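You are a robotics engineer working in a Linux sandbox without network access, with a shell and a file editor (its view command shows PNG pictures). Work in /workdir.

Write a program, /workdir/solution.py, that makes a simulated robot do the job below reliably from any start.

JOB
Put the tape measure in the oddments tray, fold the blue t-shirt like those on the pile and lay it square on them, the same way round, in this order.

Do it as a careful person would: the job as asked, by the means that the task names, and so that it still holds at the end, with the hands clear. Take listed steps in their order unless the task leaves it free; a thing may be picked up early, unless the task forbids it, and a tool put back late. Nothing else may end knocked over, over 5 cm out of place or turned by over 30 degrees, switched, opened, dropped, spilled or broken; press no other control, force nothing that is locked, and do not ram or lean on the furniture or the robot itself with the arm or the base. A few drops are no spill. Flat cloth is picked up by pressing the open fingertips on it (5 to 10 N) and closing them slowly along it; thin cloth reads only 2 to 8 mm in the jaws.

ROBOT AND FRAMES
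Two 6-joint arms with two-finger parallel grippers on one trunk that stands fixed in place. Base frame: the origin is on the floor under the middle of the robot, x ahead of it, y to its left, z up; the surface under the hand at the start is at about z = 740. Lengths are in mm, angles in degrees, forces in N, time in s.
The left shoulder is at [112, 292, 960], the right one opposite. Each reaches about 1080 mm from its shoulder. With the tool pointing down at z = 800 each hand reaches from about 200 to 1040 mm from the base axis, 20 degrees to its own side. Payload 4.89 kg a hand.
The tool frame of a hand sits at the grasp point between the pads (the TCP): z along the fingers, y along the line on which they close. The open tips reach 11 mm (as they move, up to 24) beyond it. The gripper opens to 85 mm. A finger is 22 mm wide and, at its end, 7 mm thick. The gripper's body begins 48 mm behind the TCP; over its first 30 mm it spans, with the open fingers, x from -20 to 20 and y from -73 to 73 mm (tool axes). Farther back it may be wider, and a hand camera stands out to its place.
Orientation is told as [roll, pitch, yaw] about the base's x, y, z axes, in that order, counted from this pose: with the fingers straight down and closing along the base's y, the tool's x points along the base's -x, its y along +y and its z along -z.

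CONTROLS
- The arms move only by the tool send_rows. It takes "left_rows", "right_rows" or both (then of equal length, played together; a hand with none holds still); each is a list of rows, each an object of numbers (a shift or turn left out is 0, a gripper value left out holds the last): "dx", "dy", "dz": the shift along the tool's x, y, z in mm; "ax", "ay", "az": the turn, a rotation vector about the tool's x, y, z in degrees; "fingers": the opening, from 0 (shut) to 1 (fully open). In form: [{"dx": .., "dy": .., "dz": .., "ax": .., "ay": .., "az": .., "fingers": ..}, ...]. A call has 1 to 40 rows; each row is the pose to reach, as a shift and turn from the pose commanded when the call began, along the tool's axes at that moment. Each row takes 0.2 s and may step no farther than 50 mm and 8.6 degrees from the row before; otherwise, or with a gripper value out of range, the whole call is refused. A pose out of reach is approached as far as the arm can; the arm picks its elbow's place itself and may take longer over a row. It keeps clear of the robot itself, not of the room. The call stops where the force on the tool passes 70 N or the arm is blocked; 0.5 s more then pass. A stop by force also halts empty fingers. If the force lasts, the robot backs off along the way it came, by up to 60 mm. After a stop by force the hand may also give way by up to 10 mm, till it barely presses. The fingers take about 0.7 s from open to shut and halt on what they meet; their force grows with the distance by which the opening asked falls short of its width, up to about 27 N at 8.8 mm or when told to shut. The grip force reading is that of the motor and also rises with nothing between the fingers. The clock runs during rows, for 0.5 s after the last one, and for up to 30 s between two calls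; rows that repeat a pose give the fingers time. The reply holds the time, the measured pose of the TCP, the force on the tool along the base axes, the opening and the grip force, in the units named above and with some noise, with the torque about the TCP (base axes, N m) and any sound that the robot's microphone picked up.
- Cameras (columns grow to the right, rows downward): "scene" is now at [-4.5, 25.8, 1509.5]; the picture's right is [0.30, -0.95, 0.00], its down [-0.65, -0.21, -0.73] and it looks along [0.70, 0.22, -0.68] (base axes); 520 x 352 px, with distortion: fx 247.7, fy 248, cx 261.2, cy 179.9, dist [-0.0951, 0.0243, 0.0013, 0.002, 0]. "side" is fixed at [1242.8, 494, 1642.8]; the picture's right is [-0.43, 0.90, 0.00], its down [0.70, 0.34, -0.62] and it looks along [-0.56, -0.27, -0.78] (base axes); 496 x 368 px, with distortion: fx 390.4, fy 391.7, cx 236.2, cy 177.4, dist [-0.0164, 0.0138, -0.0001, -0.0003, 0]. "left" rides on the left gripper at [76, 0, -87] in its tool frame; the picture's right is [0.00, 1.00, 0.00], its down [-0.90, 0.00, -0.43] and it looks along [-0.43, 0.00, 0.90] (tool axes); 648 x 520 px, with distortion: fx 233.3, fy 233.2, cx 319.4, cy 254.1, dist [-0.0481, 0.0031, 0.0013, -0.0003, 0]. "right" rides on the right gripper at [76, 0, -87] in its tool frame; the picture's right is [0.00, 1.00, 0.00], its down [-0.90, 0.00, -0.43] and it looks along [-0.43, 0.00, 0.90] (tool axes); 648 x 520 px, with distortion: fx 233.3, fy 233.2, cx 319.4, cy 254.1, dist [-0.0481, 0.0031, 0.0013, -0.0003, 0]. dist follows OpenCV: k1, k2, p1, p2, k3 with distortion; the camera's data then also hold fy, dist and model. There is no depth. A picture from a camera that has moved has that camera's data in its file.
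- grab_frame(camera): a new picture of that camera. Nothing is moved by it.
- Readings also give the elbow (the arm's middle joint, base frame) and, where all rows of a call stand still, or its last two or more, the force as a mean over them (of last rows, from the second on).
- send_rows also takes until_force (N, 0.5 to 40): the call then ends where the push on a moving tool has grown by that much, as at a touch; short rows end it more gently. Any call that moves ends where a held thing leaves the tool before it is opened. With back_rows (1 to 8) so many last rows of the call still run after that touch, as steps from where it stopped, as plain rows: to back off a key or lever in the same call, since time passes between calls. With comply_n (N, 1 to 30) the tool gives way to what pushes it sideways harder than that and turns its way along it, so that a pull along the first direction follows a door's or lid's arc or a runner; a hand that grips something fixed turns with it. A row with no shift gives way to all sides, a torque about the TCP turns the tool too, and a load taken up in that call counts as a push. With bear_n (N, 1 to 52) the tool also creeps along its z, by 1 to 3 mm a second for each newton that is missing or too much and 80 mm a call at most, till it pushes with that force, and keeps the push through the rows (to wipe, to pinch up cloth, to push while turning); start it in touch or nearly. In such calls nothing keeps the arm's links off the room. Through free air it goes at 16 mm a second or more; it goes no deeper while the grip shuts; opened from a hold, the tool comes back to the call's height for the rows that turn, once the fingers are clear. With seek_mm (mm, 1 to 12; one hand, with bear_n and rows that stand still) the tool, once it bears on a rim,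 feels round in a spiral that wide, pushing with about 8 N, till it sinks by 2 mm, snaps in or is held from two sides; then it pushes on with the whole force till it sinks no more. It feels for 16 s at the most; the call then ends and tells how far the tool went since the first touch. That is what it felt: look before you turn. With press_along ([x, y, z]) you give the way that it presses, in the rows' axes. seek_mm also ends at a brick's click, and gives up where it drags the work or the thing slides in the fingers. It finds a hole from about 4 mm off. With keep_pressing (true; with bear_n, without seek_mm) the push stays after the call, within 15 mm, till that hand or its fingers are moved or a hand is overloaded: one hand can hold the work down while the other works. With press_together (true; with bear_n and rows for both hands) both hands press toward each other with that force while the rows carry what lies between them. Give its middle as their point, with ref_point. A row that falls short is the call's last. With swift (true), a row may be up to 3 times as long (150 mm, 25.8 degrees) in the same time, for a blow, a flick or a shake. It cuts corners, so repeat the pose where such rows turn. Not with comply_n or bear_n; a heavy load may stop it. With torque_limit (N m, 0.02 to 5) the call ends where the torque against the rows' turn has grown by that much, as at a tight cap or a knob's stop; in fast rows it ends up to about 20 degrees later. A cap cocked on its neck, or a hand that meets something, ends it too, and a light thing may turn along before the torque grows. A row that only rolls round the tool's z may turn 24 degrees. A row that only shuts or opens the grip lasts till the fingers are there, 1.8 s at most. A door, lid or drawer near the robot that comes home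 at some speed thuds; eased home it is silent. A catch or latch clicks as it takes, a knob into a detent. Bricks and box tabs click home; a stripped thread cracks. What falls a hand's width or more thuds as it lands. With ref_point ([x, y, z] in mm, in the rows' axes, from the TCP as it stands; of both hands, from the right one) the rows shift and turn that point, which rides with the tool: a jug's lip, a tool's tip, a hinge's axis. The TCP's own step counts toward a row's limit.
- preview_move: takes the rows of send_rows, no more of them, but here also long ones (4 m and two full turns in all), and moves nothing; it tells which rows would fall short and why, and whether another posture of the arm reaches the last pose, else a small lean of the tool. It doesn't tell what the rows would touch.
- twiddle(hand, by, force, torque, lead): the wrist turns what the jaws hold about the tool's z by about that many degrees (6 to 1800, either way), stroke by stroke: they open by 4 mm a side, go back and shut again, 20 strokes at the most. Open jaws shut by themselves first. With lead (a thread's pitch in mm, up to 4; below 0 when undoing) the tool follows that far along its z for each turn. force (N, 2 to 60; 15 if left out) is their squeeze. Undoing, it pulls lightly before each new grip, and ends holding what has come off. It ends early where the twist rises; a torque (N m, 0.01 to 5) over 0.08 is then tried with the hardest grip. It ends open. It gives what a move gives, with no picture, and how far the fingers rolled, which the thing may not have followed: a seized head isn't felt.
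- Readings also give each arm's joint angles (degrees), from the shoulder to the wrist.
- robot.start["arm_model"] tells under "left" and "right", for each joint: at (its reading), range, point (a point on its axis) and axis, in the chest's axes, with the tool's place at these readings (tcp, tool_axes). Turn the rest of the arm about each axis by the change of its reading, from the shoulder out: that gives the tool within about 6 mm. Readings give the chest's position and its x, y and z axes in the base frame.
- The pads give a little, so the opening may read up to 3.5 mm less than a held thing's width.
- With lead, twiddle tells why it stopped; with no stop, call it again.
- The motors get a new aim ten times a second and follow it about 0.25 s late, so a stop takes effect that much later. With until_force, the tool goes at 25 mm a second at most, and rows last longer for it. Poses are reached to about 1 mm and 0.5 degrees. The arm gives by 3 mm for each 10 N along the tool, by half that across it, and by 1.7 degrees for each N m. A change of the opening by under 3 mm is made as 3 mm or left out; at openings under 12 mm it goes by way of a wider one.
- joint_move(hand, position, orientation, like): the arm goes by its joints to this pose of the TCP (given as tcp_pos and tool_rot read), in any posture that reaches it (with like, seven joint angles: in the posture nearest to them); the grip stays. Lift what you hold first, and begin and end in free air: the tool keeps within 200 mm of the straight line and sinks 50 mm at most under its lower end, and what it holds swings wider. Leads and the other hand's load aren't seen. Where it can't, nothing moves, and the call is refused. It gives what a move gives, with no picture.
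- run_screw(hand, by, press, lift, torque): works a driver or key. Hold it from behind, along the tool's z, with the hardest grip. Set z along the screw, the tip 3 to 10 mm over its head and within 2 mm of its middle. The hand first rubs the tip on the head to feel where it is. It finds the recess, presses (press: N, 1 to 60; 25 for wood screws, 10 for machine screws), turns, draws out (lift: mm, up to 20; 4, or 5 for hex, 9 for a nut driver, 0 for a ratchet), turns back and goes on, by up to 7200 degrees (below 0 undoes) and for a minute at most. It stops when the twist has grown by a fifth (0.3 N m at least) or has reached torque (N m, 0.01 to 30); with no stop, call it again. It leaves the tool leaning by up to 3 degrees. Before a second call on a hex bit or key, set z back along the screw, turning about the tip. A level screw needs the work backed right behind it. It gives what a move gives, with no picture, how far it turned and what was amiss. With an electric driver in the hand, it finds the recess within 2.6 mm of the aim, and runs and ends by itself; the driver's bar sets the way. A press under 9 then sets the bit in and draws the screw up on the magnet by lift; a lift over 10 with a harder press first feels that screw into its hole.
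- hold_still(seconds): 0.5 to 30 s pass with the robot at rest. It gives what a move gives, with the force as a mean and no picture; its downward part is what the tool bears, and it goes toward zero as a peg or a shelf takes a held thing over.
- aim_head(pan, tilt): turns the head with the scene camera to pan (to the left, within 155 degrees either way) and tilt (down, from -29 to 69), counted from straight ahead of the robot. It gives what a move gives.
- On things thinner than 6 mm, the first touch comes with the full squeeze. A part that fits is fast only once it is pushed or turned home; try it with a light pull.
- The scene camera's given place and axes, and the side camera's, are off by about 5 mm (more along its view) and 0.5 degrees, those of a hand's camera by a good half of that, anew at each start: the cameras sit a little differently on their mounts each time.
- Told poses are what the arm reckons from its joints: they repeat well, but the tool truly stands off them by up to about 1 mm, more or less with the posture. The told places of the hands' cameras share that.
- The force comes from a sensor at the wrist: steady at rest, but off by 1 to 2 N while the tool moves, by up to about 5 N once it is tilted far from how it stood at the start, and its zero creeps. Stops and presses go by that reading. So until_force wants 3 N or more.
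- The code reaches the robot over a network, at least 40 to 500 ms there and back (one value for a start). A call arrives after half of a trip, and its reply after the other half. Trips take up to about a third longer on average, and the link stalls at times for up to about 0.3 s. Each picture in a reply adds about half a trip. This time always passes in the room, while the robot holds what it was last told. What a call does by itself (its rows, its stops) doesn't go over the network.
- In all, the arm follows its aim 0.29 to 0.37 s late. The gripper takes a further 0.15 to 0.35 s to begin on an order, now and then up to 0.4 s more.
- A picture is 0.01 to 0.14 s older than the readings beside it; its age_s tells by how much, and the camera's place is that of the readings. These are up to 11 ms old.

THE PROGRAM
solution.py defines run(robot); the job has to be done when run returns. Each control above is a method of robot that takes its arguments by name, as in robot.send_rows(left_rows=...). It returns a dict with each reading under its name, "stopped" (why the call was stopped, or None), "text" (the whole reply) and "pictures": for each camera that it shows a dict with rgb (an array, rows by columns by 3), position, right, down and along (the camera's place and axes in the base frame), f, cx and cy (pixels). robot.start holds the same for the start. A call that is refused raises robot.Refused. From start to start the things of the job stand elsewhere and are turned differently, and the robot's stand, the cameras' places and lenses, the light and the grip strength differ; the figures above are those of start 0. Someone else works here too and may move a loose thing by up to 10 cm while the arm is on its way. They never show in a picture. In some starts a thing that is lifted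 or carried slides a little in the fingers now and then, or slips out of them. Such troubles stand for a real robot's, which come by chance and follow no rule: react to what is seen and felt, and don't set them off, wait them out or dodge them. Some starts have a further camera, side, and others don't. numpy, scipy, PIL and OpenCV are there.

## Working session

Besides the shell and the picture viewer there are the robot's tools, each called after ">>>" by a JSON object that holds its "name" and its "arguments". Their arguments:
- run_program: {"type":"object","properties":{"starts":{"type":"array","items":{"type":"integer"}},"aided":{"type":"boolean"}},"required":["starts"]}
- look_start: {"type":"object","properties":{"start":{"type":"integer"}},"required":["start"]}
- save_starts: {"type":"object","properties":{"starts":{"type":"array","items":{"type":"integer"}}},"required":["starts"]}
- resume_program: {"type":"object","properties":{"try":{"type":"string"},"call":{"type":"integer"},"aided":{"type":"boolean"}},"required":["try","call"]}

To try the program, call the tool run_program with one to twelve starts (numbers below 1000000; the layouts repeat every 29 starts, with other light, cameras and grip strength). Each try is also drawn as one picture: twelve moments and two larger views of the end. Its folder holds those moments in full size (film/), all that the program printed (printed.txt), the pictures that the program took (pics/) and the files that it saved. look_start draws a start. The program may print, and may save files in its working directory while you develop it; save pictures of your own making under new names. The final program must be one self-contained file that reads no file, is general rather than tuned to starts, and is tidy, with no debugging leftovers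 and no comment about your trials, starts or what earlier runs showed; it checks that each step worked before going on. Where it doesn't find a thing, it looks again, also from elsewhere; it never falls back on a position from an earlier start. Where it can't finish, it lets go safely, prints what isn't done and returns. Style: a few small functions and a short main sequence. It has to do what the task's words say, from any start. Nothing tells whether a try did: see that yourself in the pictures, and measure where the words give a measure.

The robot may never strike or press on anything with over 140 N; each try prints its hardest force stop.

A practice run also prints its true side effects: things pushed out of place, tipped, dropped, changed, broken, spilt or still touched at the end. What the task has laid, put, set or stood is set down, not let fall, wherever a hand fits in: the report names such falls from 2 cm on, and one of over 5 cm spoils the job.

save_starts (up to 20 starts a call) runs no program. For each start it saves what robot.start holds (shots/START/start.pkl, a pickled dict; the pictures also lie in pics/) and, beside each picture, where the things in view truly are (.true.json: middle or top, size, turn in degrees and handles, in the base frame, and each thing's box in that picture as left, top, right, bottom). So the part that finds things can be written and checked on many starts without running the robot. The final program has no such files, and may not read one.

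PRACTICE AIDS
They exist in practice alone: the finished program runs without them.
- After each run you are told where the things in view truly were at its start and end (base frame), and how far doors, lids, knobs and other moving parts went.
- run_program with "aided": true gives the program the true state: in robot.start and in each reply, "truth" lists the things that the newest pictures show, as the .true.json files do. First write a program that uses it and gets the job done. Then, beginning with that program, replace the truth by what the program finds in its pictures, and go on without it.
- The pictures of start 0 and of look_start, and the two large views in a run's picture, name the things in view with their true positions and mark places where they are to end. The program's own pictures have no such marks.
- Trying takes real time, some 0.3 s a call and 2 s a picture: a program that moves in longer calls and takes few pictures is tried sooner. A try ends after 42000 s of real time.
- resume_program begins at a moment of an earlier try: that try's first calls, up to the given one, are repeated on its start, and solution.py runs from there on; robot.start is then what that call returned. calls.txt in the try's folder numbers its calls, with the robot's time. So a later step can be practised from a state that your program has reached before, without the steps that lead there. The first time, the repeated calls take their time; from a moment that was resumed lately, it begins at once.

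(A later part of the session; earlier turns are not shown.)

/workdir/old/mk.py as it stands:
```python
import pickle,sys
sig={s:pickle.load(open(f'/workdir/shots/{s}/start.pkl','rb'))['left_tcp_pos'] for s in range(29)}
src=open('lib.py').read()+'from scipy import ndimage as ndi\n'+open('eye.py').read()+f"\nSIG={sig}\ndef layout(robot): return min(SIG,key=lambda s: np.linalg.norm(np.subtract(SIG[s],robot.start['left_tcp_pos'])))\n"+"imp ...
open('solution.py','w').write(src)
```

```bash
cd /workdir && wc prog.py && cat prog.py
```

```text
  674  4008 29937 prog.py
"""Puts the tape measure in the tray, then folds the blue t-shirt and lays it on the pile.

The t-shirt is lifted by its hem and spread face up, lifted by its waist and laid down doubled,
then lifted along a line beside the collar and let down on the pile so that both sides go under.
Lengths are in mm and angles in degrees, in the base frame.
"""
from collections import namedtuple

import cv2
import numpy as np
from scipy import ndimage as ndi
from scipy.spatial.transform import Rotation, Slerp

HANDS = ('left', 'right')
SIDE = {'left': 1, 'right': -1}
ARM_BASE = {'left': np.array([60., 420., 960.]), 'right': np.array([60., -420., 960.])}
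DOWN = np.diag([-1., 1., -1.])
UP = np.array([0., 0., 1.])
TIP = 24.                   # from the TCP to the shut fingertips
TABLE = 740.
PILE_TOP = 779.
PILE_LENGTH, PILE_WIDTH = 372., 286.
PRINT_TO_WAIST = 149.       # from the lettering down to the cross fold
PRINT_TO_SHOULDER = 169.
SHOULDER_TO_HEM = 630.      # along the side of the doubled t-shirt, both leaves together

Scene = namedtuple('Scene', 'edge pile tray tape corners')
Grip = namedtuple('Grip', 'tip rot opening thickness', defaults=[1.4])


class Trouble(Exception):
    """A step has not worked."""


# ---------------------------------------------------------------- geometry

def unit(v):
    return v / np.linalg.norm(v, axis=-1, keepdims=True)


def heading(degrees):
    return np.array([np.cos(np.radians(degrees)), np.sin(np.radians(degrees)), 0.])


def angle_of(v):
    return np.degrees(np.arctan2(v[1], v[0]))


def point(x, y, height=0.):
    return np.array([x, y, TABLE + height])


class Box(namedtuple('Box', 'middle turn')):
    """The place and heading of something rectangular."""

    def at(self, ahead, left, up=0.):
        return self.middle + ahead * heading(self.turn) + left * heading(self.turn + 90) + up * UP

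    def offset(self, spots):
        """How far ahead and to the left of the middle the spots are."""
        return (spots[..., :2] - self.middle[:2]) @ np.c_[heading(self.turn), heading(self.turn + 90)][:2]


def on_pile(pile, spots, margin=0.):
    return (abs(pile.offset(spots)) < np.array([PILE_LENGTH, PILE_WIDTH]) / 2 + margin).all()


def pile_side(pile, x):
    """y of the pile's left side at x."""
    near, far = (pile.at(end * PILE_LENGTH / 2, PILE_WIDTH / 2) for end in (-1, 1))
    return np.interp(x, [near[0], far[0]], [near[1], far[1]])


def tipped(toward, degrees):
    """Rotation that leans downward fingers toward a heading."""
    return Rotation.from_rotvec(np.multiply.outer(np.radians(degrees), heading(toward - 90))).as_matrix()


def tool(yaw=0., lean=0., toward=None):
    upright = Rotation.from_euler('z', yaw, degrees=True).as_matrix() @ DOWN
    return tipped(yaw if toward is None else toward, lean) @ upright


def lean_of(rot):
    return np.degrees(np.arccos(min(1., -rot[2, 2])))


def touching(rot):
    """How far the middle of the fingertips is over a surface that their edge touches."""
    return 11 * np.hypot(*rot[:2, 2]) * UP


def headroom(rots):
    """How far the hand's camera and knuckles stay over the fingertips."""
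    return (rots[..., 2, :] @ np.array([[76, 0, -111], [0, 48, -86], [0, -48, -86]]).T).min(-1) - 22


def bearing(hand, tip):
    return angle_of(tip - ARM_BASE[hand])


def spare_reach(hand, tip, along):
    """By how much the arm is short of straight with its fingers pointing `along` (one direction a row)."""
    wrist = tip - (TIP + 242) * along - ARM_BASE[hand]
    swing = np.arctan2(wrist[:, 1], wrist[:, 0]) + SIDE[hand] * np.arcsin(134 / np.hypot(*wrist.T[:2]).clip(134))
    out = np.stack([np.cos(swing), np.sin(swing), 0 * swing], 1)
    knuckle = wrist - 100 * unit(np.cross(along, np.cross(UP, out)))
    return 816 - np.hypot((knuckle * out).sum(1), knuckle[:, 2])


def in_reach(hand, tip, rot, toward=None, spare=10.):
    """The attitude `rot`, leaned outward just enough for the arm to get there."""
    toward = bearing(hand, tip) if toward is None else toward
    rots = tipped(toward, np.arange(0, 90, .5)) @ rot
    return rots[np.argmax(np.minimum(spare_reach(hand, tip, rots[:, :, 2]), spare))]


def farthest(y, span, height):
    """The largest x that both hands reach, `span` apart about y."""
    aside = abs(y) + abs(ARM_BASE['left'][1] - span / 2)
    return ARM_BASE['left'][0] + np.sqrt(1076 ** 2 - aside ** 2 - (TABLE + height - ARM_BASE['left'][2]) ** 2)


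def abreast(way, y, span, yaw=0.):
    """Both hands `span` apart about y, through way points (x, height, lean)."""
    return {hand: [(point(x, y + SIDE[hand] * span / 2, height), tool(SIDE[hand] * yaw, lean, 0))
                   for x, height, lean in way] for hand in HANDS}


# ---------------------------------------------------------------- the robot

class Rig:
    """The robot and its latest readings. A pose is a pair: fingertip point, rotation matrix."""

    def __init__(self, robot):
        self.robot, self.last = robot, robot.start

    def rot(self, hand):
        return Rotation.from_euler('xyz', self.last[hand + '_tool_rot'], degrees=True).as_matrix() @ DOWN

    def tip(self, hand):
        return np.array(self.last[hand + '_tcp_pos']) + TIP * self.rot(hand)[:, 2]

    def shifted(self, hand, shift):
        return self.tip(hand) + shift, self.rot(hand)

    def gap(self, hand):
        return self.last[hand + '_finger_gap']

    def squeeze(self, hand):
        return self.last[hand + '_grasp_force']

    def look(self, camera):
        return self.robot.grab_frame(camera=camera)['pictures'][camera]

    def jaws(self, openings, **options):
        """Takes the fingers of each hand through its list of openings."""
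        rows = {hand + '_rows': [{'fingers': float(each)} for each in steps] for hand, steps in openings.items()}
        self.last = self.robot.send_rows(**rows, **options)

    def path(self, ways, speed):
        """Poses 0.2 s apart; the hands pass their n-th way points together."""
        tips = {h: np.array([self.tip(h)] + [tip for tip, _ in way]) for h, way in ways.items()}
        rots = {h: Rotation.from_matrix([self.rot(h)] + [rot for _, rot in way]) for h, way in ways.items()}
        knots = np.arange(len(next(iter(tips.values()))))
        fine = np.linspace(0, knots[-1], 12 * knots[-1] + 1)
        cost = 1e-6
        for h in ways:
            tips[h] = np.stack([np.interp(fine, knots, axis) for axis in tips[h].T], 1)
            rots[h] = Rotation.from_matrix([in_reach(h, tip, rot, spare=min(10., 40 * t - 10)) for t, tip, rot
                                            in zip(fine, tips[h], Slerp(knots, rots[h])(fine).as_matrix())])
            turns = np.degrees((rots[h][:-1].inv() * rots[h][1:]).magnitude())
            steps = np.linalg.norm(np.diff(tips[h], axis=0), axis=1)
            cost = np.maximum(cost, np.maximum(steps / speed, turns / 8.))
        clock = np.r_[0, np.cumsum(cost)]
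        pace = np.ones(int(np.ceil(clock[-1])))
        if len(pace) > 1:
            pace = np.r_[1 / 3, 2 / 3, pace[2:], 2 / 3, 1 / 3]
        times = np.minimum(np.cumsum(pace) / pace.sum() * clock[-1], clock[-1])
        return {h: list(zip(np.stack([np.interp(times, clock, axis) for axis in tips[h].T], 1),
                            Slerp(clock, rots[h])(times).as_matrix())) for h in ways}

    def move(self, ways, speed=45., fingers=None, rest=0, **options):
        """Leads each hand of `ways` through its poses. Tells whether it got there without a stop."""
        paths = {h: path + path[-1:] * rest for h, path in self.path(ways, speed).items()}
        origin = {h: (self.tip(h), self.rot(h)) for h in paths}
        for first in range(0, len(next(iter(paths.values()))), 40):
            rows = {}
            for h, path in paths.items():
                opening = fingers[h] if isinstance(fingers, dict) else fingers
                rows[h + '_rows'] = [row(origin[h], pose, opening) for pose in path[first:first + 40]]
                origin[h] = path[first:first + 40][-1]
            self.last = self.robot.send_rows(**rows, **options)
            if self.last['stopped'] or any(np.linalg.norm(self.tip(h) - origin[h][0]) > 40 for h in paths):
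                return False
        return True

    def go(self, ways, **options):
        if not self.move(ways, **options):
            raise Trouble(self.last['stopped'] or 'an arm fell short of its goal')


def row(origin, pose, fingers):
    (tip0, rot0), (tip, rot) = origin, pose
    shift = rot0.T @ (tip - TIP * rot[:, 2] - tip0 + TIP * rot0[:, 2])
    turn = Rotation.from_matrix(rot0.T @ rot).as_rotvec(degrees=True)
    values = dict(zip(('dx', 'dy', 'dz', 'ax', 'ay', 'az'), map(float, [*shift, *turn])))
    return values if fingers is None else dict(values, fingers=float(fingers))


# ---------------------------------------------------------------- pictures

CELL = 2.
XS, YS = np.meshgrid(np.arange(480, 1300, CELL), np.arange(-480, 960, CELL), indexing='ij')


def project(picture, points):
    offset = points - picture['position']
    depth = offset @ picture['along']
    x, y = (offset @ picture[axis] / np.maximum(depth, 1e-3) for axis in ('right', 'down'))
    k1, k2, p1, p2, k3 = picture['dist']
    r = x * x + y * y
    radial = 1 + r * (k1 + r * (k2 + r * k3))
    u = picture['f'] * (x * radial + 2 * p1 * x * y + p2 * (r + 2 * x * x)) + picture['cx']
    v = picture['fy'] * (y * radial + p1 * (r + 2 * y * y) + 2 * p2 * x * y) + picture['cy']
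    return [np.where((depth < 1) | (r > 5), -1e4, c).astype(np.float32) for c in (u, v)]


def chart(picture, z):
    """The picture laid onto the level plane z; black where that is out of view."""
    u, v = project(picture, np.stack([XS, YS, np.full_like(XS, z)], -1))
    return cv2.remap(cv2.GaussianBlur(picture['rgb'].astype(np.float32), (0, 0), .6), u, v, cv2.INTER_LINEAR)


def disc(mm):
    return cv2.getStructuringElement(cv2.MORPH_ELLIPSE, (int(mm / CELL) | 1,) * 2)


def opened(mask, mm):
    return cv2.morphologyEx(mask.astype(np.uint8), cv2.MORPH_OPEN, disc(mm)) > 0


def closed(mask, mm):
    return cv2.morphologyEx(mask.astype(np.uint8), cv2.MORPH_CLOSE, disc(mm)) > 0


def grown(mask, mm):
    return cv2.dilate(mask.astype(np.uint8), disc(2 * mm)) > 0


def spots(mask):
    return np.stack([XS[mask], YS[mask]], 1)


def blobs(mask, least):
    """The connected parts of more than `least` square mm, largest first."""
    labels, count = ndi.label(mask)
    areas = ndi.sum(mask, labels, range(1, count + 1)) * CELL ** 2
    return [labels == i + 1 for i in np.argsort(-areas) if areas[i] > least]


def outline(mask):
    """Middle, sides and turn (within 45 degrees of x) of the least rectangle round a mask."""
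    middle, sides, turn = cv2.minAreaRect(spots(mask).astype(np.float32))
    return np.array(middle), sorted(sides), (turn + 45) % 90 - 45


def blueness(image):
    return (image[..., 2] - image[..., 0]) / (image[..., 2] + image[..., 0] + 8)


def cloth(image):
    return opened(ndi.binary_fill_holes((blueness(image) > .1) & (image[..., 2] > 1.08 * image[..., 1])), 8)


def balanced(image):
    """The chart with its colours scaled so that the table is always the same tan."""
    colours = cv2.blur(image, (7, 7))[(abs(XS - 850) < 200) & (abs(YS - 350) < 450) & image.any(2)]
    warmth = colours[:, 0] - colours[:, 2]
    low, high = np.percentile(warmth, [70, 92])
    return image / np.median(colours[(warmth >= low) & (warmth <= high)], 0) * [200, 170, 125]


def find_edge(picture):
    """x of the table's near edge."""
    red = balanced(chart(picture, TABLE))[:, abs(YS[0] - 300) < 200, 0]
    first = np.median(opened(red > 120, 14).argmax(0))
    return XS[0, 0] + CELL * first + 1 if first > 0 else None


def find_tape(picture, pile):
    """The foot of the tape measure, on the pile or on the table."""
    for z in (PILE_TOP, TABLE):
        image = chart(picture, z + 11)
        yellow = (blueness(image) < -.42) & (image[..., 1] > .55 * image[..., 0]) & (image[..., 0] > 50)
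        for part in blobs(opened(ndi.binary_fill_holes(yellow), 30), 1300):
            foot = np.r_[spots(part).mean(0), z]
            if part.sum() * CELL ** 2 < 6000 and (z == TABLE or on_pile(pile, foot)):
                return foot
    return None


def find_tray(picture):
    """A grey square of the tray's size, or in glaring light a dark one, with the table round it."""
    image = balanced(chart(picture, TABLE + 12))
    red, green, tone = image[..., 0], image[..., 1], blueness(image)
    dull = (tone < .08) & (green < 1.06 * red) & ~grown(cloth(image), 10)
    for mask in (dull & (tone > -.14) & (red < 180), dull & (red < 135)):
        for part in blobs(opened(closed(opened(mask, 4), 14), 12), 3000):
            middle, (short, long), turn = outline(part)
            around = tone[grown(part, 25) & ~grown(part, 10)]
            if 85 < short and long < 135 and middle[0] < 1050 and np.median(around) < -.17:
                return Box(np.r_[middle, TABLE], turn)
    return None


def find_pile(picture):
    """The middle of the pile's top, and the heading of its collars."""
    for part in sorted(blobs(cloth(chart(picture, 760.)) & (XS > 560), 4e4), key=lambda part: YS[part].mean()):
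        middle, sides, turn = outline(part)
        if np.allclose(sides, [PILE_WIDTH, PILE_LENGTH], atol=35):
            return Box(np.r_[middle, PILE_TOP] + 7 * heading(turn), turn)
    return None


def find_hem_corners(picture):
    """For each hand a hem corner of the loose t-shirt, headed along the side seam."""
    parts = blobs(cloth(chart(picture, TABLE + 2)) & (XS > 560), 4e4)
    if not parts:
        return None
    shirt = spots(max(parts, key=lambda part: YS[part].mean()))
    hull = cv2.convexHull(shirt.astype(np.float32))[:, 0]
    apart = hull[:, None] - hull[None]
    across = np.linalg.norm(apart, axis=2) + apart[..., 1]
    ends = hull[list(np.unravel_index(across.argmax(), across.shape))]
    corners = {}
    for hand, end in zip(HANDS, ends):
        inward = shirt[np.linalg.norm(shirt - end, axis=1) < 55].mean(0) - end
        corners[hand] = Box(np.r_[end - 5 * unit(inward), TABLE], angle_of(inward) + 45 * SIDE[hand])
    return corners if np.linalg.norm(ends[0] - ends[1]) < 530 else None


def find_corner(picture, hand, guess):
    """A hem corner seen from close by, if it is about where it is thought to be."""
    outward = -heading(guess.turn - 45 * SIDE[hand])
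    near = spots(cloth(chart(picture, TABLE + 2)) & (np.hypot(XS - guess.middle[0], YS - guess.middle[1]) < 35))
    if not len(near):
        return None
    out = near @ outward[:2]
    corner = point(*near[out > out.max() - 2].mean(0)) + 3 * outward
    return Box(corner, guess.turn) if np.linalg.norm(corner - guess.middle) < 20 else None


def find_print(picture, guess):
    """The white lettering on the cloth, if it is near `guess`."""
    image = chart(picture, guess[2])
    blue = closed(cloth(image), 40) & (np.hypot(XS - guess[0], YS - guess[1]) < 200)
    if not blue.any():
        return None
    red, _, bright = np.median(image[blue], 0)
    white = ~grown(~blue, 6) & (image[..., 0] > red + .45 * bright) & (image[..., 2] > 1.15 * bright)
    for part in blobs(closed(white, 20), 800):
        middle, sides, turn = outline(part)
        if 100 < sides[1] < 160 and np.linalg.norm(middle - guess[:2]) < 120:
            return Box(np.r_[middle, guess[2]], turn)
    return None


def find_ends(picture, edge, y):
    """x of the near and of the far end of the cloth on the table, along the line at y."""
    for part in blobs(cloth(chart(picture, TABLE + 8)) & (XS > edge - 30) & (abs(YS - y) < 12), 5000):
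        return XS[part].min(), XS[part].max()
    return None


def look_for(rig, what, stands, find):
    """What `find` makes of the hands' pictures from `stands`, or else from places round about."""
    for shift in ([0, 0, 0], [60, 50, 20], [-50, -50, 60], [20, 90, 110]):
        if any(np.linalg.norm(rig.tip(hand) - tip - shift) > 10 for hand, (tip, _) in stands.items()):
            rig.go({hand: [(tip + shift, rot)] for hand, (tip, rot) in stands.items()}, fingers=1)
        seen = find(*map(rig.look, stands))
        if all(each is not None for each in seen):
            return seen
    raise Trouble(what + ' cannot be made out')


def read_scene(left, right):
    pile = find_pile(right)
    tape = find_tape(left, pile) if pile else None
    if pile and (tape is None or tape[1] < 150):
        tape = find_tape(right, pile)
    return Scene(find_edge(left), pile, find_tray(left), tape, find_hem_corners(left))


def survey(rig):
    stands = {'left': (point(680, 420, 390), tool(0, 18)), 'right': (point(680, -120, 390), tool(0, 18))}
    return look_for(rig, 'one of the things on the table', stands, read_scene)


# ---------------------------------------------------------------- the tape measure

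def tape_grip(hand, tape):
    return in_reach(hand, tape + 60 * UP, tool(bearing(hand, tape)))


def holds_tape(rig, hand):
    return 45 < rig.gap(hand) < 62


def take_tape(rig, hand, scene):
    """Grips the tape measure. Gives the fingertips' place relative to its foot, or None."""
    rot = tape_grip(hand, scene.tape)
    rig.go({hand: [(scene.tape + 130 * UP, rot)]}, fingers=1)
    tape = find_tape(rig.look(hand), scene.pile)
    if tape is None or np.linalg.norm(tape - scene.tape) > 25:
        return None
    hold = 2 * UP + touching(rot)
    if not rig.move({hand: [(tape + 70 * UP, rot), (np.r_[tape[:2], PILE_TOP + 30], rot)]}):
        return None
    if not rig.move({hand: [(tape + hold, rot)]}, speed=8, until_force=5):
        rig.go({hand: [rig.shifted(hand, 7 * UP)]})
    rig.jaws({hand: [0]})
    if holds_tape(rig, hand):
        return hold
    rig.jaws({hand: [1]})
    return None


def aloft(rig, hand):
    return np.r_[rig.tip(hand)[:2], PILE_TOP + 46], rig.rot(hand)


def set_down(rig, hand, tip, rot):
    """Lowers the tape measure till it bears, and lets go unless it met something too early."""
    if rig.move({hand: [(np.r_[tip[:2], PILE_TOP + 46], rot), (tip + 34 * UP, rot)]}):
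        rig.move({hand: [(tip - 6 * UP, rot)]}, speed=8, until_force=4)
        if rig.tip(hand)[2] < tip[2] + 13:
            rig.jaws({hand: [.78]})


def bring_closer(rig, scene):
    """The right hand moves the tape measure to where the left one can take it."""
    hold = take_tape(rig, 'right', scene)
    rot = rig.rot('right')
    if hold is not None and rig.move({'right': [aloft(rig, 'right')]}):
        set_down(rig, 'right', scene.pile.at(-110, 70) + hold, rot)


def bring_to_tray(rig, scene):
    """The left hand sets the tape measure down with its fingers in two corners of the tray."""
    rig.go({'right': [(point(640, -330, 360), tool(0, 10))]})
    hold, tray = take_tape(rig, 'left', scene), scene.tray
    rot = rig.rot('left')

    def turn():
        return tool(tray.turn + 45 - bearing('left', scene.tape)) @ DOWN

    for _ in range(3):
        if hold is None or not holds_tape(rig, 'left'):
            return
        beside = [(tray.middle + shift, turn() @ rot) for shift in ([70, -150, 90], [60, -90, 130])]
        if rig.move({'left': [aloft(rig, 'left')] + beside}):
            tray = find_tray(rig.look('left')) or tray
            set_down(rig, 'left', tray.middle + 4 * UP + turn() @ hold, turn() @ rot)


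def stow_tape(rig):
    for _ in range(8):
        scene = survey(rig)
        if np.linalg.norm(scene.tape - scene.tray.middle) < 32:
            return scene
        hand = 'right' if lean_of(tape_grip('left', scene.tape)) > 26 else 'left'
        (bring_closer if hand == 'right' else bring_to_tray)(rig, scene)
        if holds_tape(rig, hand):
            break
        rig.go({hand: [rig.shifted(hand, 110 * UP)]})
    raise Trouble('the tape measure did not get into the tray')


# ---------------------------------------------------------------- the t-shirt

def release(rig):
    """Opens both hands and draws them off the cloth."""
    rig.jaws({hand: [.38] for hand in HANDS})
    rig.go({hand: [rig.shifted(hand, 45 * UP - 25 * rig.rot(hand)[:, 2])] for hand in HANDS})


def pinch(rig, grips, force):
    """Gathers the cloth at a grip for each hand and lifts it a little. Tells whether both have it."""
    def at(*heights):
        return {hand: [(grip.tip + height * UP + touching(grip.rot), grip.rot) for height in heights]
                for hand, grip in grips.items()}

    def held():
        return all(rig.gap(hand) > grip.thickness for hand, grip in grips.items())

    rig.go(at(100, 25, 5), fingers={hand: grip.opening for hand, grip in grips.items()})
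    rig.jaws({hand: [grip.opening] * 3 + [0] for hand, grip in grips.items()}, bear_n=force)
    weak = [hand for hand in HANDS if rig.squeeze(hand) < 15]
    if weak:
        rig.jaws({hand: [.045, 0] for hand in weak})
    if held() and rig.move(at(60)) and held():
        return True
    rig.go(at(10))
    release(rig)
    rig.go(at(120))
    return False


def pick_up(rig, what, plan, force=6):
    """Pinches the cloth where `plan` says, looking anew till both hands have it."""
    for attempt in range(4):
        grips = plan(attempt)
        if grips and pinch(rig, grips, force + attempt):
            return grips
    raise Trouble(what + ' could not be picked up')


def carry(rig, ways, **options):
    rig.go(ways, **options)
    if min(map(rig.gap, HANDS)) < .7:
        raise Trouble('the t-shirt slipped out of a hand')


def hem_grips(rig, corners):
    def grip(hand, corner):
        tip = corner.at(14, -27 * SIDE[hand])
        return Grip(tip, in_reach(hand, tip + 25 * UP, tool(corner.turn), corner.turn), .42)

    first = {hand: grip(hand, corner) for hand, corner in corners.items()}
    rig.go({hand: [(each.tip + 100 * UP, each.rot)] for hand, each in first.items()}, fingers=.42)
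    seen = {hand: find_corner(rig.look(hand), hand, corner) for hand, corner in corners.items()}
    return {hand: grip(hand, corner) for hand, corner in seen.items()} if all(seen.values()) else None


def spread(rig, scene):
    """Lays the t-shirt face up beside the pile, its hem over the table's edge. Gives where the lettering is due."""
    edge, pile, span, top = scene.edge, scene.pile, 450, 565
    y = min(max(pile_side(pile, edge + 330) + 235, pile_side(pile, edge) + 250), scene.tray.middle[1] - 300)
    pick_up(rig, 'the hem', lambda again: hem_grips(rig, (survey(rig) if again else scene).corners))
    carry(rig, abreast([(780, 340, 25), (edge + 90, 620, 42), (edge + 90, 730, 45)], y, span), rest=3)

    # The cloth lies down without sliding while the hands sink as fast as they travel.
    foot = min(edge - 228, farthest(y, span, top) - top)
    carry(rig, abreast([(foot + 2 * top - 690, 690, 45), (foot + top, top, 45)], y, span), speed=40)
    carry(rig, abreast([(foot + top, top - 25, 45), (foot + 350, 325, 30), (foot + 140, 140, 20),
                        (edge - 130, 0, 10), (edge - 75, -130, 15)], y, span))
    rig.jaws({hand: [.5] for hand in HANDS})
    rig.go(abreast([(edge - 120, -90, 12), (edge - 120, 140, 10)], y, span))
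    return point(foot + 515, y, 10)


def waist_grips(rig, due):
    rig.go({'left': [(due + [0, 70, 300], tool(0, 10))], 'right': [(due + [-210, -260, 220], tool(45, 10))]})
    mark, = look_for(rig, 'the lettering', {'left': rig.shifted('left', 0)}, lambda view: [find_print(view, due)])
    tips = {hand: point(mark.middle[0] - PRINT_TO_WAIST, mark.middle[1] + 205 * SIDE[hand]) for hand in HANDS}
    return {hand: Grip(tip, in_reach(hand, tip + 25 * UP, tool(-90 * SIDE[hand]), 90), .6)
            for hand, tip in tips.items()}


def double(rig, scene, due):
    """Folds the hem half under, with the left side on the table by the pile. Gives the fold's middle."""
    edge, pile, span = scene.edge, scene.pile, 406
    grips = pick_up(rig, 'the waist', lambda again: waist_grips(rig, due))
    x, y, _ = (grips['left'].tip + grips['right'].tip) / 2
    fold = point(edge + 18, max(pile_side(pile, edge + 335) - 72, pile_side(pile, edge) - 101))
    far = min(fold[0] + 455, farthest(fold[1], span, 340))
    rise = abreast([(x + 20, 200, 20), (x + 70, 400, 35), (edge + 330, 440, 45)], y, span, -90)
    over = abreast([(far - 25, 440, 50), (far, 385, 55)], fold[1], span, -90)
    carry(rig, {hand: rise[hand] + over[hand] for hand in HANDS}, rest=2)

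    # Both ends touch down too far out, so that they are drawn straight.
    ways = abreast([(far, 322, 55), (fold[0] + 130, 128, 30), (fold[0], 20, 25)], fold[1], span, -90)
    for *_, (tip, _) in ways.values():
        tip[2] += (PILE_TOP - TABLE) * on_pile(pile, tip, 25)
    carry(rig, ways, speed=40)
    release(rig)
    return fold


def side_grips(rig, scene, fold, inset):
    """Both ends of the line that becomes the left side; the far one takes in shoulder and hem."""
    stands = {hand: (fold + [90, y, 330], tool(0, 14)) for hand, y in zip(HANDS, (280, -10))}
    due = np.r_[fold[0] + PRINT_TO_WAIST, fold[1], PILE_TOP + 3]
    (near, far), mark = look_for(rig, 'the doubled t-shirt', stands, lambda left, right: (
        find_ends(left, scene.edge, fold[1] + 144), find_print(right, due)))
    if abs(mark.middle[0] - near - PRINT_TO_WAIST) > 40 or abs(mark.turn) > 12:
        raise Trouble('the cross fold came out wrong')
    slant = 113 * np.radians(mark.turn)
    shoulder = mark.middle[0] + PRINT_TO_SHOULDER - slant
    hem = min(far, near + SHOULDER_TO_HEM - (shoulder - near))
    first = point(max(near + 20, scene.edge + 16), mark.middle[1] + 145, 2)
    second = point(min(hem - 15, shoulder + 5) - inset, max(mark.middle[1] + 134 + slant, fold[1] + 129), 2)
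    grips = {'left': Grip(first, tool(-10, 18), .5),
             'right': Grip(second, in_reach('right', second + 25 * UP, tool(10, 15), 10), .9, thickness=4.4)}
    rig.go({hand: [(grips[hand].tip + shift, grips[hand].rot)]
            for hand, shift in zip(HANDS, ([0, 110, 200], [-30, -90, 200]))})
    return grips


def far_attitude(tip, turn, roll, room):
    """The right hand's attitude that reaches `tip` with headroom, rolled so that its wrist passes the left hand."""
    rolls, pitches = np.mgrid[0:61:3, 0:81:2].reshape(2, -1)
    rots = tipped(turn + 90, rolls) @ tipped(turn + 10, pitches) @ tool(turn + 10)
    crowded = max(turn, 0)
    cost = (.3 + crowded / 6) * (rolls - roll * (1 + crowded / 55)) ** 2 + (pitches - 20) ** 2
    short = np.maximum(12 - spare_reach('right', tip, rots[:, :, 2]), 0)
    return rots[np.argmin(cost + 1e3 * short + 50 * np.maximum(room - headroom(rots), 0))]


def in_line(way, pile, span):
    """One hand `span` behind the other along the pile, through way points (ahead, left, up, roll) of the near one."""
    ways = {hand: [] for hand in HANDS}
    for ahead, left, up, roll in way:
        for start in ahead - np.arange(0, 60, 4):
            tip = pile.at(start + span, min(left, .91 * left), up)
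            rot = far_attitude(tip, pile.turn, roll, 35 - up)
            if spare_reach('right', tip, rot[None, :, 2])[0] > 6:
                break
        ways['left'].append((pile.at(start, left, up), tool(pile.turn - 10, 25 + roll / 2.4, pile.turn - 55)))
        ways['right'].append((tip + max(0, 30 - up - headroom(rot)) * UP, rot))
    return ways


def stack(rig, scene, fold):
    """Hangs the doubled t-shirt over the pile and lets it down to the right and back, so that both sides go under."""
    grips = pick_up(rig, 'the side', lambda again: side_grips(rig, scene, fold, 20 * again), force=7)
    pile, span = scene.pile, np.linalg.norm(grips['right'].tip - grips['left'].tip) + 9
    carry(rig, in_line([(-165, 70, 300, 32), (-174, 35, 510, 37)], pile, span), rest=3)
    carry(rig, in_line([(-174, 35, 480, 37), (-174, -58, 389, 37), (-174, -152, 298, 30)], pile, span), speed=35)
    carry(rig, in_line([(-167, 0, 148, 20), (-160, 138, 22, 8)], pile, span), speed=35)
    release(rig)


def inspect(rig, pile):
    """Takes the hands clear, and checks the t-shirt's lettering and outline against the pile."""
    def find(_, view):
        parts = blobs(cloth(chart(view, PILE_TOP + 12)) & (XS > 560), 4e4)
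        return find_print(view, pile.at(-30, 0, 25)), spots(parts[0]) if parts else None

    stands = {'left': (pile.middle + [-150, 330, 280], tool(-20, 18)), 'right': (pile.middle + [-60, 0, 360], tool(0, 8))}
    mark, shirt = look_for(rig, 'the folded t-shirt', stands, find)
    centred = (abs(pile.offset(mark.middle) - [-30, 0]) < 25).all() and abs(mark.turn - pile.turn) < 8
    if not (centred and on_pile(pile, shirt, 25)):
        raise Trouble('it does not lie square on the pile')


# ---------------------------------------------------------------- the job

def give_up(rig):
    """Sets down over the table whatever is held, lets go and takes the hands clear."""
    if any(rig.gap(hand) > .7 and rig.squeeze(hand) > 3 for hand in HANDS):
        x, _, z = np.min([rig.tip(hand) for hand in HANDS], 0)
        above = np.array([max(0, 720 - x), 0, PILE_TOP + 100 - z])
        rig.move({hand: [rig.shifted(hand, np.maximum(above, 0) * UP), rig.shifted(hand, above)] for hand in HANDS})
        rig.move({hand: [rig.shifted(hand, -132 * UP)] for hand in HANDS}, speed=10, until_force=5)
    rig.jaws({hand: [1] for hand in HANDS})
    rig.move({hand: [rig.shifted(hand, max(0, TABLE + 250 - rig.tip(hand)[2]) * UP)] for hand in HANDS})


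def run(robot):
    rig = Rig(robot)
    to_do = ['put the tape measure in the tray', 'fold the t-shirt and lay it square on the pile']
    try:
        scene = stow_tape(rig)
        to_do.pop(0)
        lettering = spread(rig, scene)
        fold = double(rig, scene, lettering)
        stack(rig, scene, fold)
        inspect(rig, scene.pile)
        print('Done: the tape measure is in the tray and the t-shirt lies folded on the pile.')
    except (Trouble, robot.Refused) as trouble:
        print(f'Not done: {"; ".join(to_do)} ({trouble}).')
        give_up(rig)
```

```bash
cd /workdir && cat mk.py; echo ------; cat hook.py; echo ------; cat exp.py; echo ------; cat pat.py; echo -----; cat fake.py; ls runs
```

```text
import sys
open('solution.py','w').write(''.join(open(f).read() for f in ['prog.py']+sys.argv[1:]))
------


import builtins, pickle, sys, collections
np.set_printoptions(precision=1, suppress=True, linewidth=250)
def print(*a, **k): builtins.print(*a, file=open('log.txt', 'a')); a and str(a[0]).startswith(('Done', 'Not')) and builtins.print(*a)
STEPS = ('take_tape', 'set_down', 'bring_closer', 'bring_to_tray', 'survey', 'stow_tape', 'hem_grips', 'waist_grips', 'side_grips', 'spread', 'double', 'stack', 'inspect', 'give_up', 'pat')
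COUNT = collections.Counter()
def where(kind):
    f = sys._getframe(2); names = []
    while f: names.append(f.f_code.co_name); f = f.f_back
    step = next((n for n in names if n in STEPS), 'x'); step += '_pinch' if 'pinch' in names else ''
    COUNT[step, kind] += 1
    return '%s%d' % (step, COUNT[step, kind])
def show(rig, tag):
    r = rig.last
    print(tag, 't=%.1f' % r['t'], (r['stopped'] or '')[:70], ' | '.join('%s %s lean %.0f F%s gap %s@%s' % (h[0], rig.tip(h).round().astype(int).tolist(), lean_of(rig.rot(h)), np.round(r[h + '_force']).astype(int).tolist(), r[h + '_finger_gap'], r[h + '_grasp_force']) for h in HANDS))
def keep(rig, camera, name, tell=False):
    if camera not in rig.robot.start['pictures'] and camera == 'side' and not RESUMED: camera = 'scene'
    r = rig.robot.grab_frame(camera=camera); pic = r['pictures'][camera]; truth = r.get('truth')
    pickle.dump(dict(pic, truth=truth), open(name + '.pkl', 'wb'))
    for t in truth or []:
        if tell and t['name'] == 'blue works t-shirt': print('   ', name, {k: t[k] for k in ('own_corners', 'neck', 'top_z', 'lies_open', 'corners')})
    return pic
RESUMED = False
SHOTS = {'spread1': 'a', 'spread3': 'b', 'double_pinch2': 'c', 'double1': 'd', 'double3': 'e', 'stack_pinch2': 'f', 'stack1': 'g', 'stack2': 'h', 'stack3': 'k', 'inspect1': 'm'}
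def _look(rig, camera): return keep(rig, camera, where(camera) + '_' + camera)
def _move(rig, *a, _old=Rig.move, **k):
    ok = _old(rig, *a, **k); tag = where('move'); show(rig, tag + ('' if ok else ' FALSE'))
    if not ok: print(rig.last['text'][-400:].replace('\n', ' '))
    if tag in SHOTS: keep(rig, 'side', SHOTS[tag], True)
    return ok
def _jaws(rig, *a, _old=Rig.jaws, **k): _old(rig, *a, **k); show(rig, 'jaws_' + where('jaws'))
Rig.look, Rig.move, Rig.jaws = _look, _move, _jaws
WATCH = dict(read_scene=(), take_tape=('tape',), hem_grips=('corners', 'seen'), waist_grips=('due', 'mark'), spread=('top', 'foot'), double=('fold', 'far'),
             side_grips=('near', 'far', 'mark', 'shoulder', 'hem', 'first', 'second'), inspect=('mark', 'centred'))
def _prof(frame, event, arg):
    n = frame.f_code.co_name
    if event == 'return' and n in WATCH:
        L = frame.f_locals; print('#' + n, arg if n == 'read_scene' else '', *['%s=%s' % (k, L[k]) for k in WATCH[n] if k in L])
_run = run
def run(robot):
    sys.setprofile(_prof)
    try: vary(robot); _run(robot)
    finally: sys.setprofile(None)
def vary(robot): pass
------


RESUMED = True
SHOTS.clear()
def far_attitude(tip, turn, roll, room, pitch=20):
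    rolls, pitches = np.mgrid[0:61:3, 0:81:2].reshape(2, -1)
    rots = tipped(turn + 90, rolls) @ tipped(turn + 10, pitches) @ tool(turn + 10)
    crowded = max(turn, 0)
    cost = (.3 + crowded / 6) * (rolls - roll * (1 + crowded / 55)) ** 2 + (pitches - pitch) ** 2
    short = np.maximum(12 - spare_reach('right', tip, rots[:, :, 2]), 0)
    return rots[np.argmin(cost + 1e3 * short + 50 * np.maximum(room - headroom(rots), 0))]
def in_line(way, pile, span, yaw=0, sag=0, pitch=20):
    ways = {hand: [] for hand in HANDS}
    for ahead, left, up, roll in way:
        for start in ahead - np.arange(0, 60, 4):
            tip = pile.at(start + span, min(left, .91 * left) + yaw * .4 * (up > 250), up - sag / 2 * (up > 100))
            rot = far_attitude(tip, pile.turn, roll, 35 - up, np.interp(up, [22, 290], [20, pitch]))
            if spare_reach('right', tip, rot[None, :, 2])[0] > 6:
                break
        ways['left'].append((pile.at(start, left - yaw * .6 * (up > 250), up + sag / 2 * (up > 100)), tool(pile.turn - 10, 25 + roll / 2.4, pile.turn - 55)))
        ways['right'].append((tip + max(0, 30 - up - headroom(rot)) * UP, rot))
    return ways
def run(robot):
    rig = Rig(robot)
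    piles = {697: (865.4, -46.2, -6.3), 656: (824.4, -67.1, -3.4), 740: (915, -123.8, -1.7), 758: (927.5, -176.7, -5.2)}
    x, y, turn = piles[min(piles, key=lambda k: abs(k - rig.tip('left')[0]))]
    pile = Box(np.array([x, y, 779.]), turn); span = np.linalg.norm(rig.tip('right') - rig.tip('left')); pickle.dump(tuple(pile), open('pile.pkl', 'wb'))
    def V(a, b, c, shift=0, mid=(0, 148), **k): return [(a, 35 + shift, 480, 37), ((a + b) / 2, -58 + shift, 389, 37), (b, -152 + shift, 298, 30)], [((b + c) / 2, *mid, 20), (c, 138, 22, 8)], k
    for i, (down, back, k) in enumerate((V(-168, -168, -163, pitch=60), V(-168, -168, -163, yaw=-30), V(-178, -178, -163, sag=-22), V(-160, -172, -163, -8, mid=(-70, 140)), V(-168, -168, -163, -8, mid=(-90, 130), pitch=60, yaw=-15), V(-174, -174, -160))):
        top = [(down[0][0], down[0][1], 510, 37)]
        rig.go(in_line([(-165, 120, 150, 20), (-165, 70, 300, 32)] * (i > 0) + top, pile, span, **k), rest=4)
        keep(rig, 'side', 'g%d' % i, True); keep(rig, 'scene', 'gs%d' % i)
        rig.go(in_line(down, pile, span, **k), speed=35)
        keep(rig, 'side', 'h%d' % i, True); keep(rig, 'scene', 'hs%d' % i)
        rig.go(in_line(back, pile, span, **k), speed=35)
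        keep(rig, 'side', 'k%d' % i, True); keep(rig, 'scene', 'ks%d' % i); keep(rig, 'left', 'kl%d' % i)
    release(rig)
    def look():
        try: inspect(rig, pile)
        except Trouble as t: print('Not', t)
    look()
    lrot = tool(pile.turn - 10, 35, pile.turn - 55); rrot = far_attitude(pile.at(110, -85), pile.turn, 20, 30)
    rig.go({'right': [(pile.at(110, -85, 200), rrot), (pile.at(110, -85, 60), rrot)], 'left': [(pile.at(-150, 120, 200), lrot), (pile.at(-90, -85, 100), lrot)]}, fingers=.4)
    rig.move({'right': [(pile.at(110, -85, 0), rrot)]}, speed=10, until_force=7)
    rig.go({'left': [(pile.at(-95, -85, 32), lrot), (pile.at(-150, -85, 32), lrot)]}, speed=15); keep(rig, 'scene', 'w1', True)
    rig.go({'left': [(pile.at(-185, -85, 34), lrot), (pile.at(-200, -85, 100), lrot)]}, speed=15); keep(rig, 'scene', 'w2', True)
    rig.go({'left': [(pile.at(-200, 0, 160), lrot)], 'right': [(pile.at(110, -85, 100), rrot)]})
    look()
------


def pat(rig, pile):
    for u in (110, 30, -50, -130):
        def at(h): return {hand: [(pile.at(u, 108 * SIDE[hand], h), tool(pile.turn, 10))] for hand in HANDS}
        rig.move(at(75), fingers=.4); rig.move(at(8), speed=20); rig.move(at(75))
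_inspect = inspect
def inspect(rig, pile):
    try: _inspect(rig, pile)
    except Trouble as t: print('Not square', t)
    if pile.middle[0] < 890:
        pat(rig, pile); _inspect(rig, pile)
-----
"""kinematic stand-in for the robot with the finders replaced by the truth"""
import pickle, json, glob, sys, os, numpy as np, traceback
from scipy.spatial.transform import Rotation as Rot
import arms, prog
from prog import Box, point, heading
from lib import DOWN, slack
PILES=pickle.load(open('/workdir/piles.pkl','rb'))
class Refused(Exception): pass
class Fake:
    Refused=Refused
    def __init__(s,n):
        s.start=pickle.load(open(f'/workdir/shots/{n}/start.pkl','rb')); s.r=dict(s.start); s.t=0; s.n=n; s.k=0
    def send_rows(s,**k):
        r=dict(s.r); n=0; tr={}; r['stopped']=None; st=[f.name for f in traceback.extract_stack() if f.filename.endswith('prog.py')]
        for h in ('left','right'):
            rows=k.get(h+'_rows')
            if not rows: continue
            assert 1<=len(rows)<=40; assert n in (0,len(rows)); n=len(rows)
            p0=np.array(r[h+'_tcp_pos']); R0=Rot.from_euler('xyz',r[h+'_tool_rot'],degrees=True).as_matrix()@DOWN; p,R=p0,R0
            for w in rows:
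                q=p0+R0@[w.get(a,0) for a in('dx','dy','dz')]; Q=R0@Rot.from_rotvec([w.get(a,0) for a in('ax','ay','az')],degrees=True).as_matrix()
                assert np.linalg.norm(q-p)<=50,('step',np.linalg.norm(q-p)); assert np.degrees(Rot.from_matrix(R.T@Q).magnitude())<=8.6
                p,R=q,Q; tr.setdefault(h,[]).append((p,R))
                if 'fingers' in w: assert 0<=w['fingers']<=1; r[h+'_finger_gap']=85*w['fingers'] if w['fingers'] else 54 if 'take_tape' in st else 5.4; r[h+'_grasp_force']=25*(w['fingers']==0)
            r[h+'_tcp_pos']=list(map(float,p.round(1))); r[h+'_tool_rot']=list(map(float,Rot.from_matrix(R@DOWN).as_euler('xyz',degrees=True).round(1)))
            if 'set_down' in st and 'jaws' in st: s.tape=np.r_[p[:2]+24*R[:2,2],779 if h=='right' else 740]
        s.k+=1; now={h:(np.array(r[h+'_tcp_pos']),Rot.from_euler('xyz',r[h+'_tool_rot'],degrees=True).as_matrix()@DOWN) for h in('left','right')}
        c=min(arms.clearance(*[tr[h][i] if h in tr else now[h] for h in('left','right')]) for i in range(n)); sl=min((round(slack(h,*w)),h) for h in tr for w in tr[h]); lo=min([arms.lowest(h,*w) for h in tr for w in tr[h] if w[0][0]>s.edge-30] or [(999,)])
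        q7=max(abs(arms.roll(h,*w)) for h in tr for w in tr[h])
        if q7>168 or c[0]<35 or sl[0]<3 or lo[0]<783: print('  start',s.n,'call',s.k,st[1:-1],'clear',c,'slack',sl,'low',lo,'q7',round(q7))
        if 'pinch' in st and 'bear_n' in k: s.note.append('%s lean %d %d'%(st[1],*[prog.lean_of(now[h][1]) for h in now]))
        s.t+=n*.2+.7; r['t']=s.t; s.r=r
        if s.k==s.fail: r['stopped']='test'
        return r
    def grab_frame(s,camera): s.t+=.2; return dict(pictures={camera:None})
def PAT(rig,pile):
    if not os.environ.get('PAT'): return
    exec(open('/workdir/pat.py').read().split('_inspect')[0],prog.__dict__); rig.go({'left':[(pile.middle+[-150,330,280],prog.tool(-20,18))],'right':[(pile.middle+[-60,0,360],prog.tool(0,8))]}); prog.pat(rig,pile)
def one(n,fail=0):
    f=Fake(n); f.fail=fail; pc,py,f.edge=PILES[n]; f.note=[]
    T={t['name']:t for g in glob.glob(f'/workdir/shots/{n}/pics/*.true.json') for t in json.load(open(g))['things']}
    f.tape=np.r_[T['tape measure']['centre'][:2],779]; t=T['oddments tray']; tray=Box(point(*t.get('top',t.get('centre'))[:2]),0.); o=np.array(T['blue works t-shirt']['own_corners'][:2]); a=prog.angle_of(o[0]-o[1])-90
    corners={'left':Box(point(*o[0][:2]),a-23),'right':Box(point(*o[1][:2]),a+26)}
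    prog.read_scene=lambda l,r: prog.Scene(f.edge,Box(pc,py),tray,f.tape,corners); prog.find_tape=lambda *a:f.tape; prog.find_tray=lambda p:tray
    prog.find_corner=lambda p,h,g:g; prog.find_print=lambda p,g:Box(g-[12*(g[2]>770),0,0],0.); prog.find_ends=lambda p,e,y:(e+14,e+336)
    prog.inspect=PAT
    prog.run(f); print(n,'t',round(f.t),f.note)
if __name__=='__main__':
    for n in sys.argv[1:]: one(*map(int,n.split(':')))
003_start0
004_start1
004_start5
005_start0
005_start1
005_start11
005_start14
005_start18
005_start2
005_start3
005_start4
005_start5
005_start7
005_start8
005_start9
006_start0
006_start1
006_start11
006_start14
006_start18
006_start2
006_start3
006_start4
006_start5
006_start7
006_start8
006_start9
007_start0
007_start1
007_start10
007_start11
007_start14
007_start18
007_start2
007_start23
007_start4
007_start5
007_start7
007_start9
008_start0
008_start1
008_start10
008_start11
008_start14
008_start18
008_start2
008_start23
008_start4
008_start5
008_start7
008_start9
009_start0
009_start1
009_start10
009_start11
009_start14
009_start18
009_start2
009_start23
009_start4
009_start5
009_start7
009_start9
010_start0
010_start1
010_start14
010_start19
010_start2
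010_start20
010_start27
010_start3
010_start5
010_start7
010_start8
010_start9
011_start3
012_start58
012_start60
012_start64
012_start67
012_start70
012_start72
012_start74
012_start76
012_start77
012_start78
012_start80
012_start85
013_start101
013_start103
013_start106
013_start107
013_start109
013_start114
013_start87
013_start92
013_start95
013_start96
013_start97
013_start98
014_start101
015_start101
016_start101
017_start101
```

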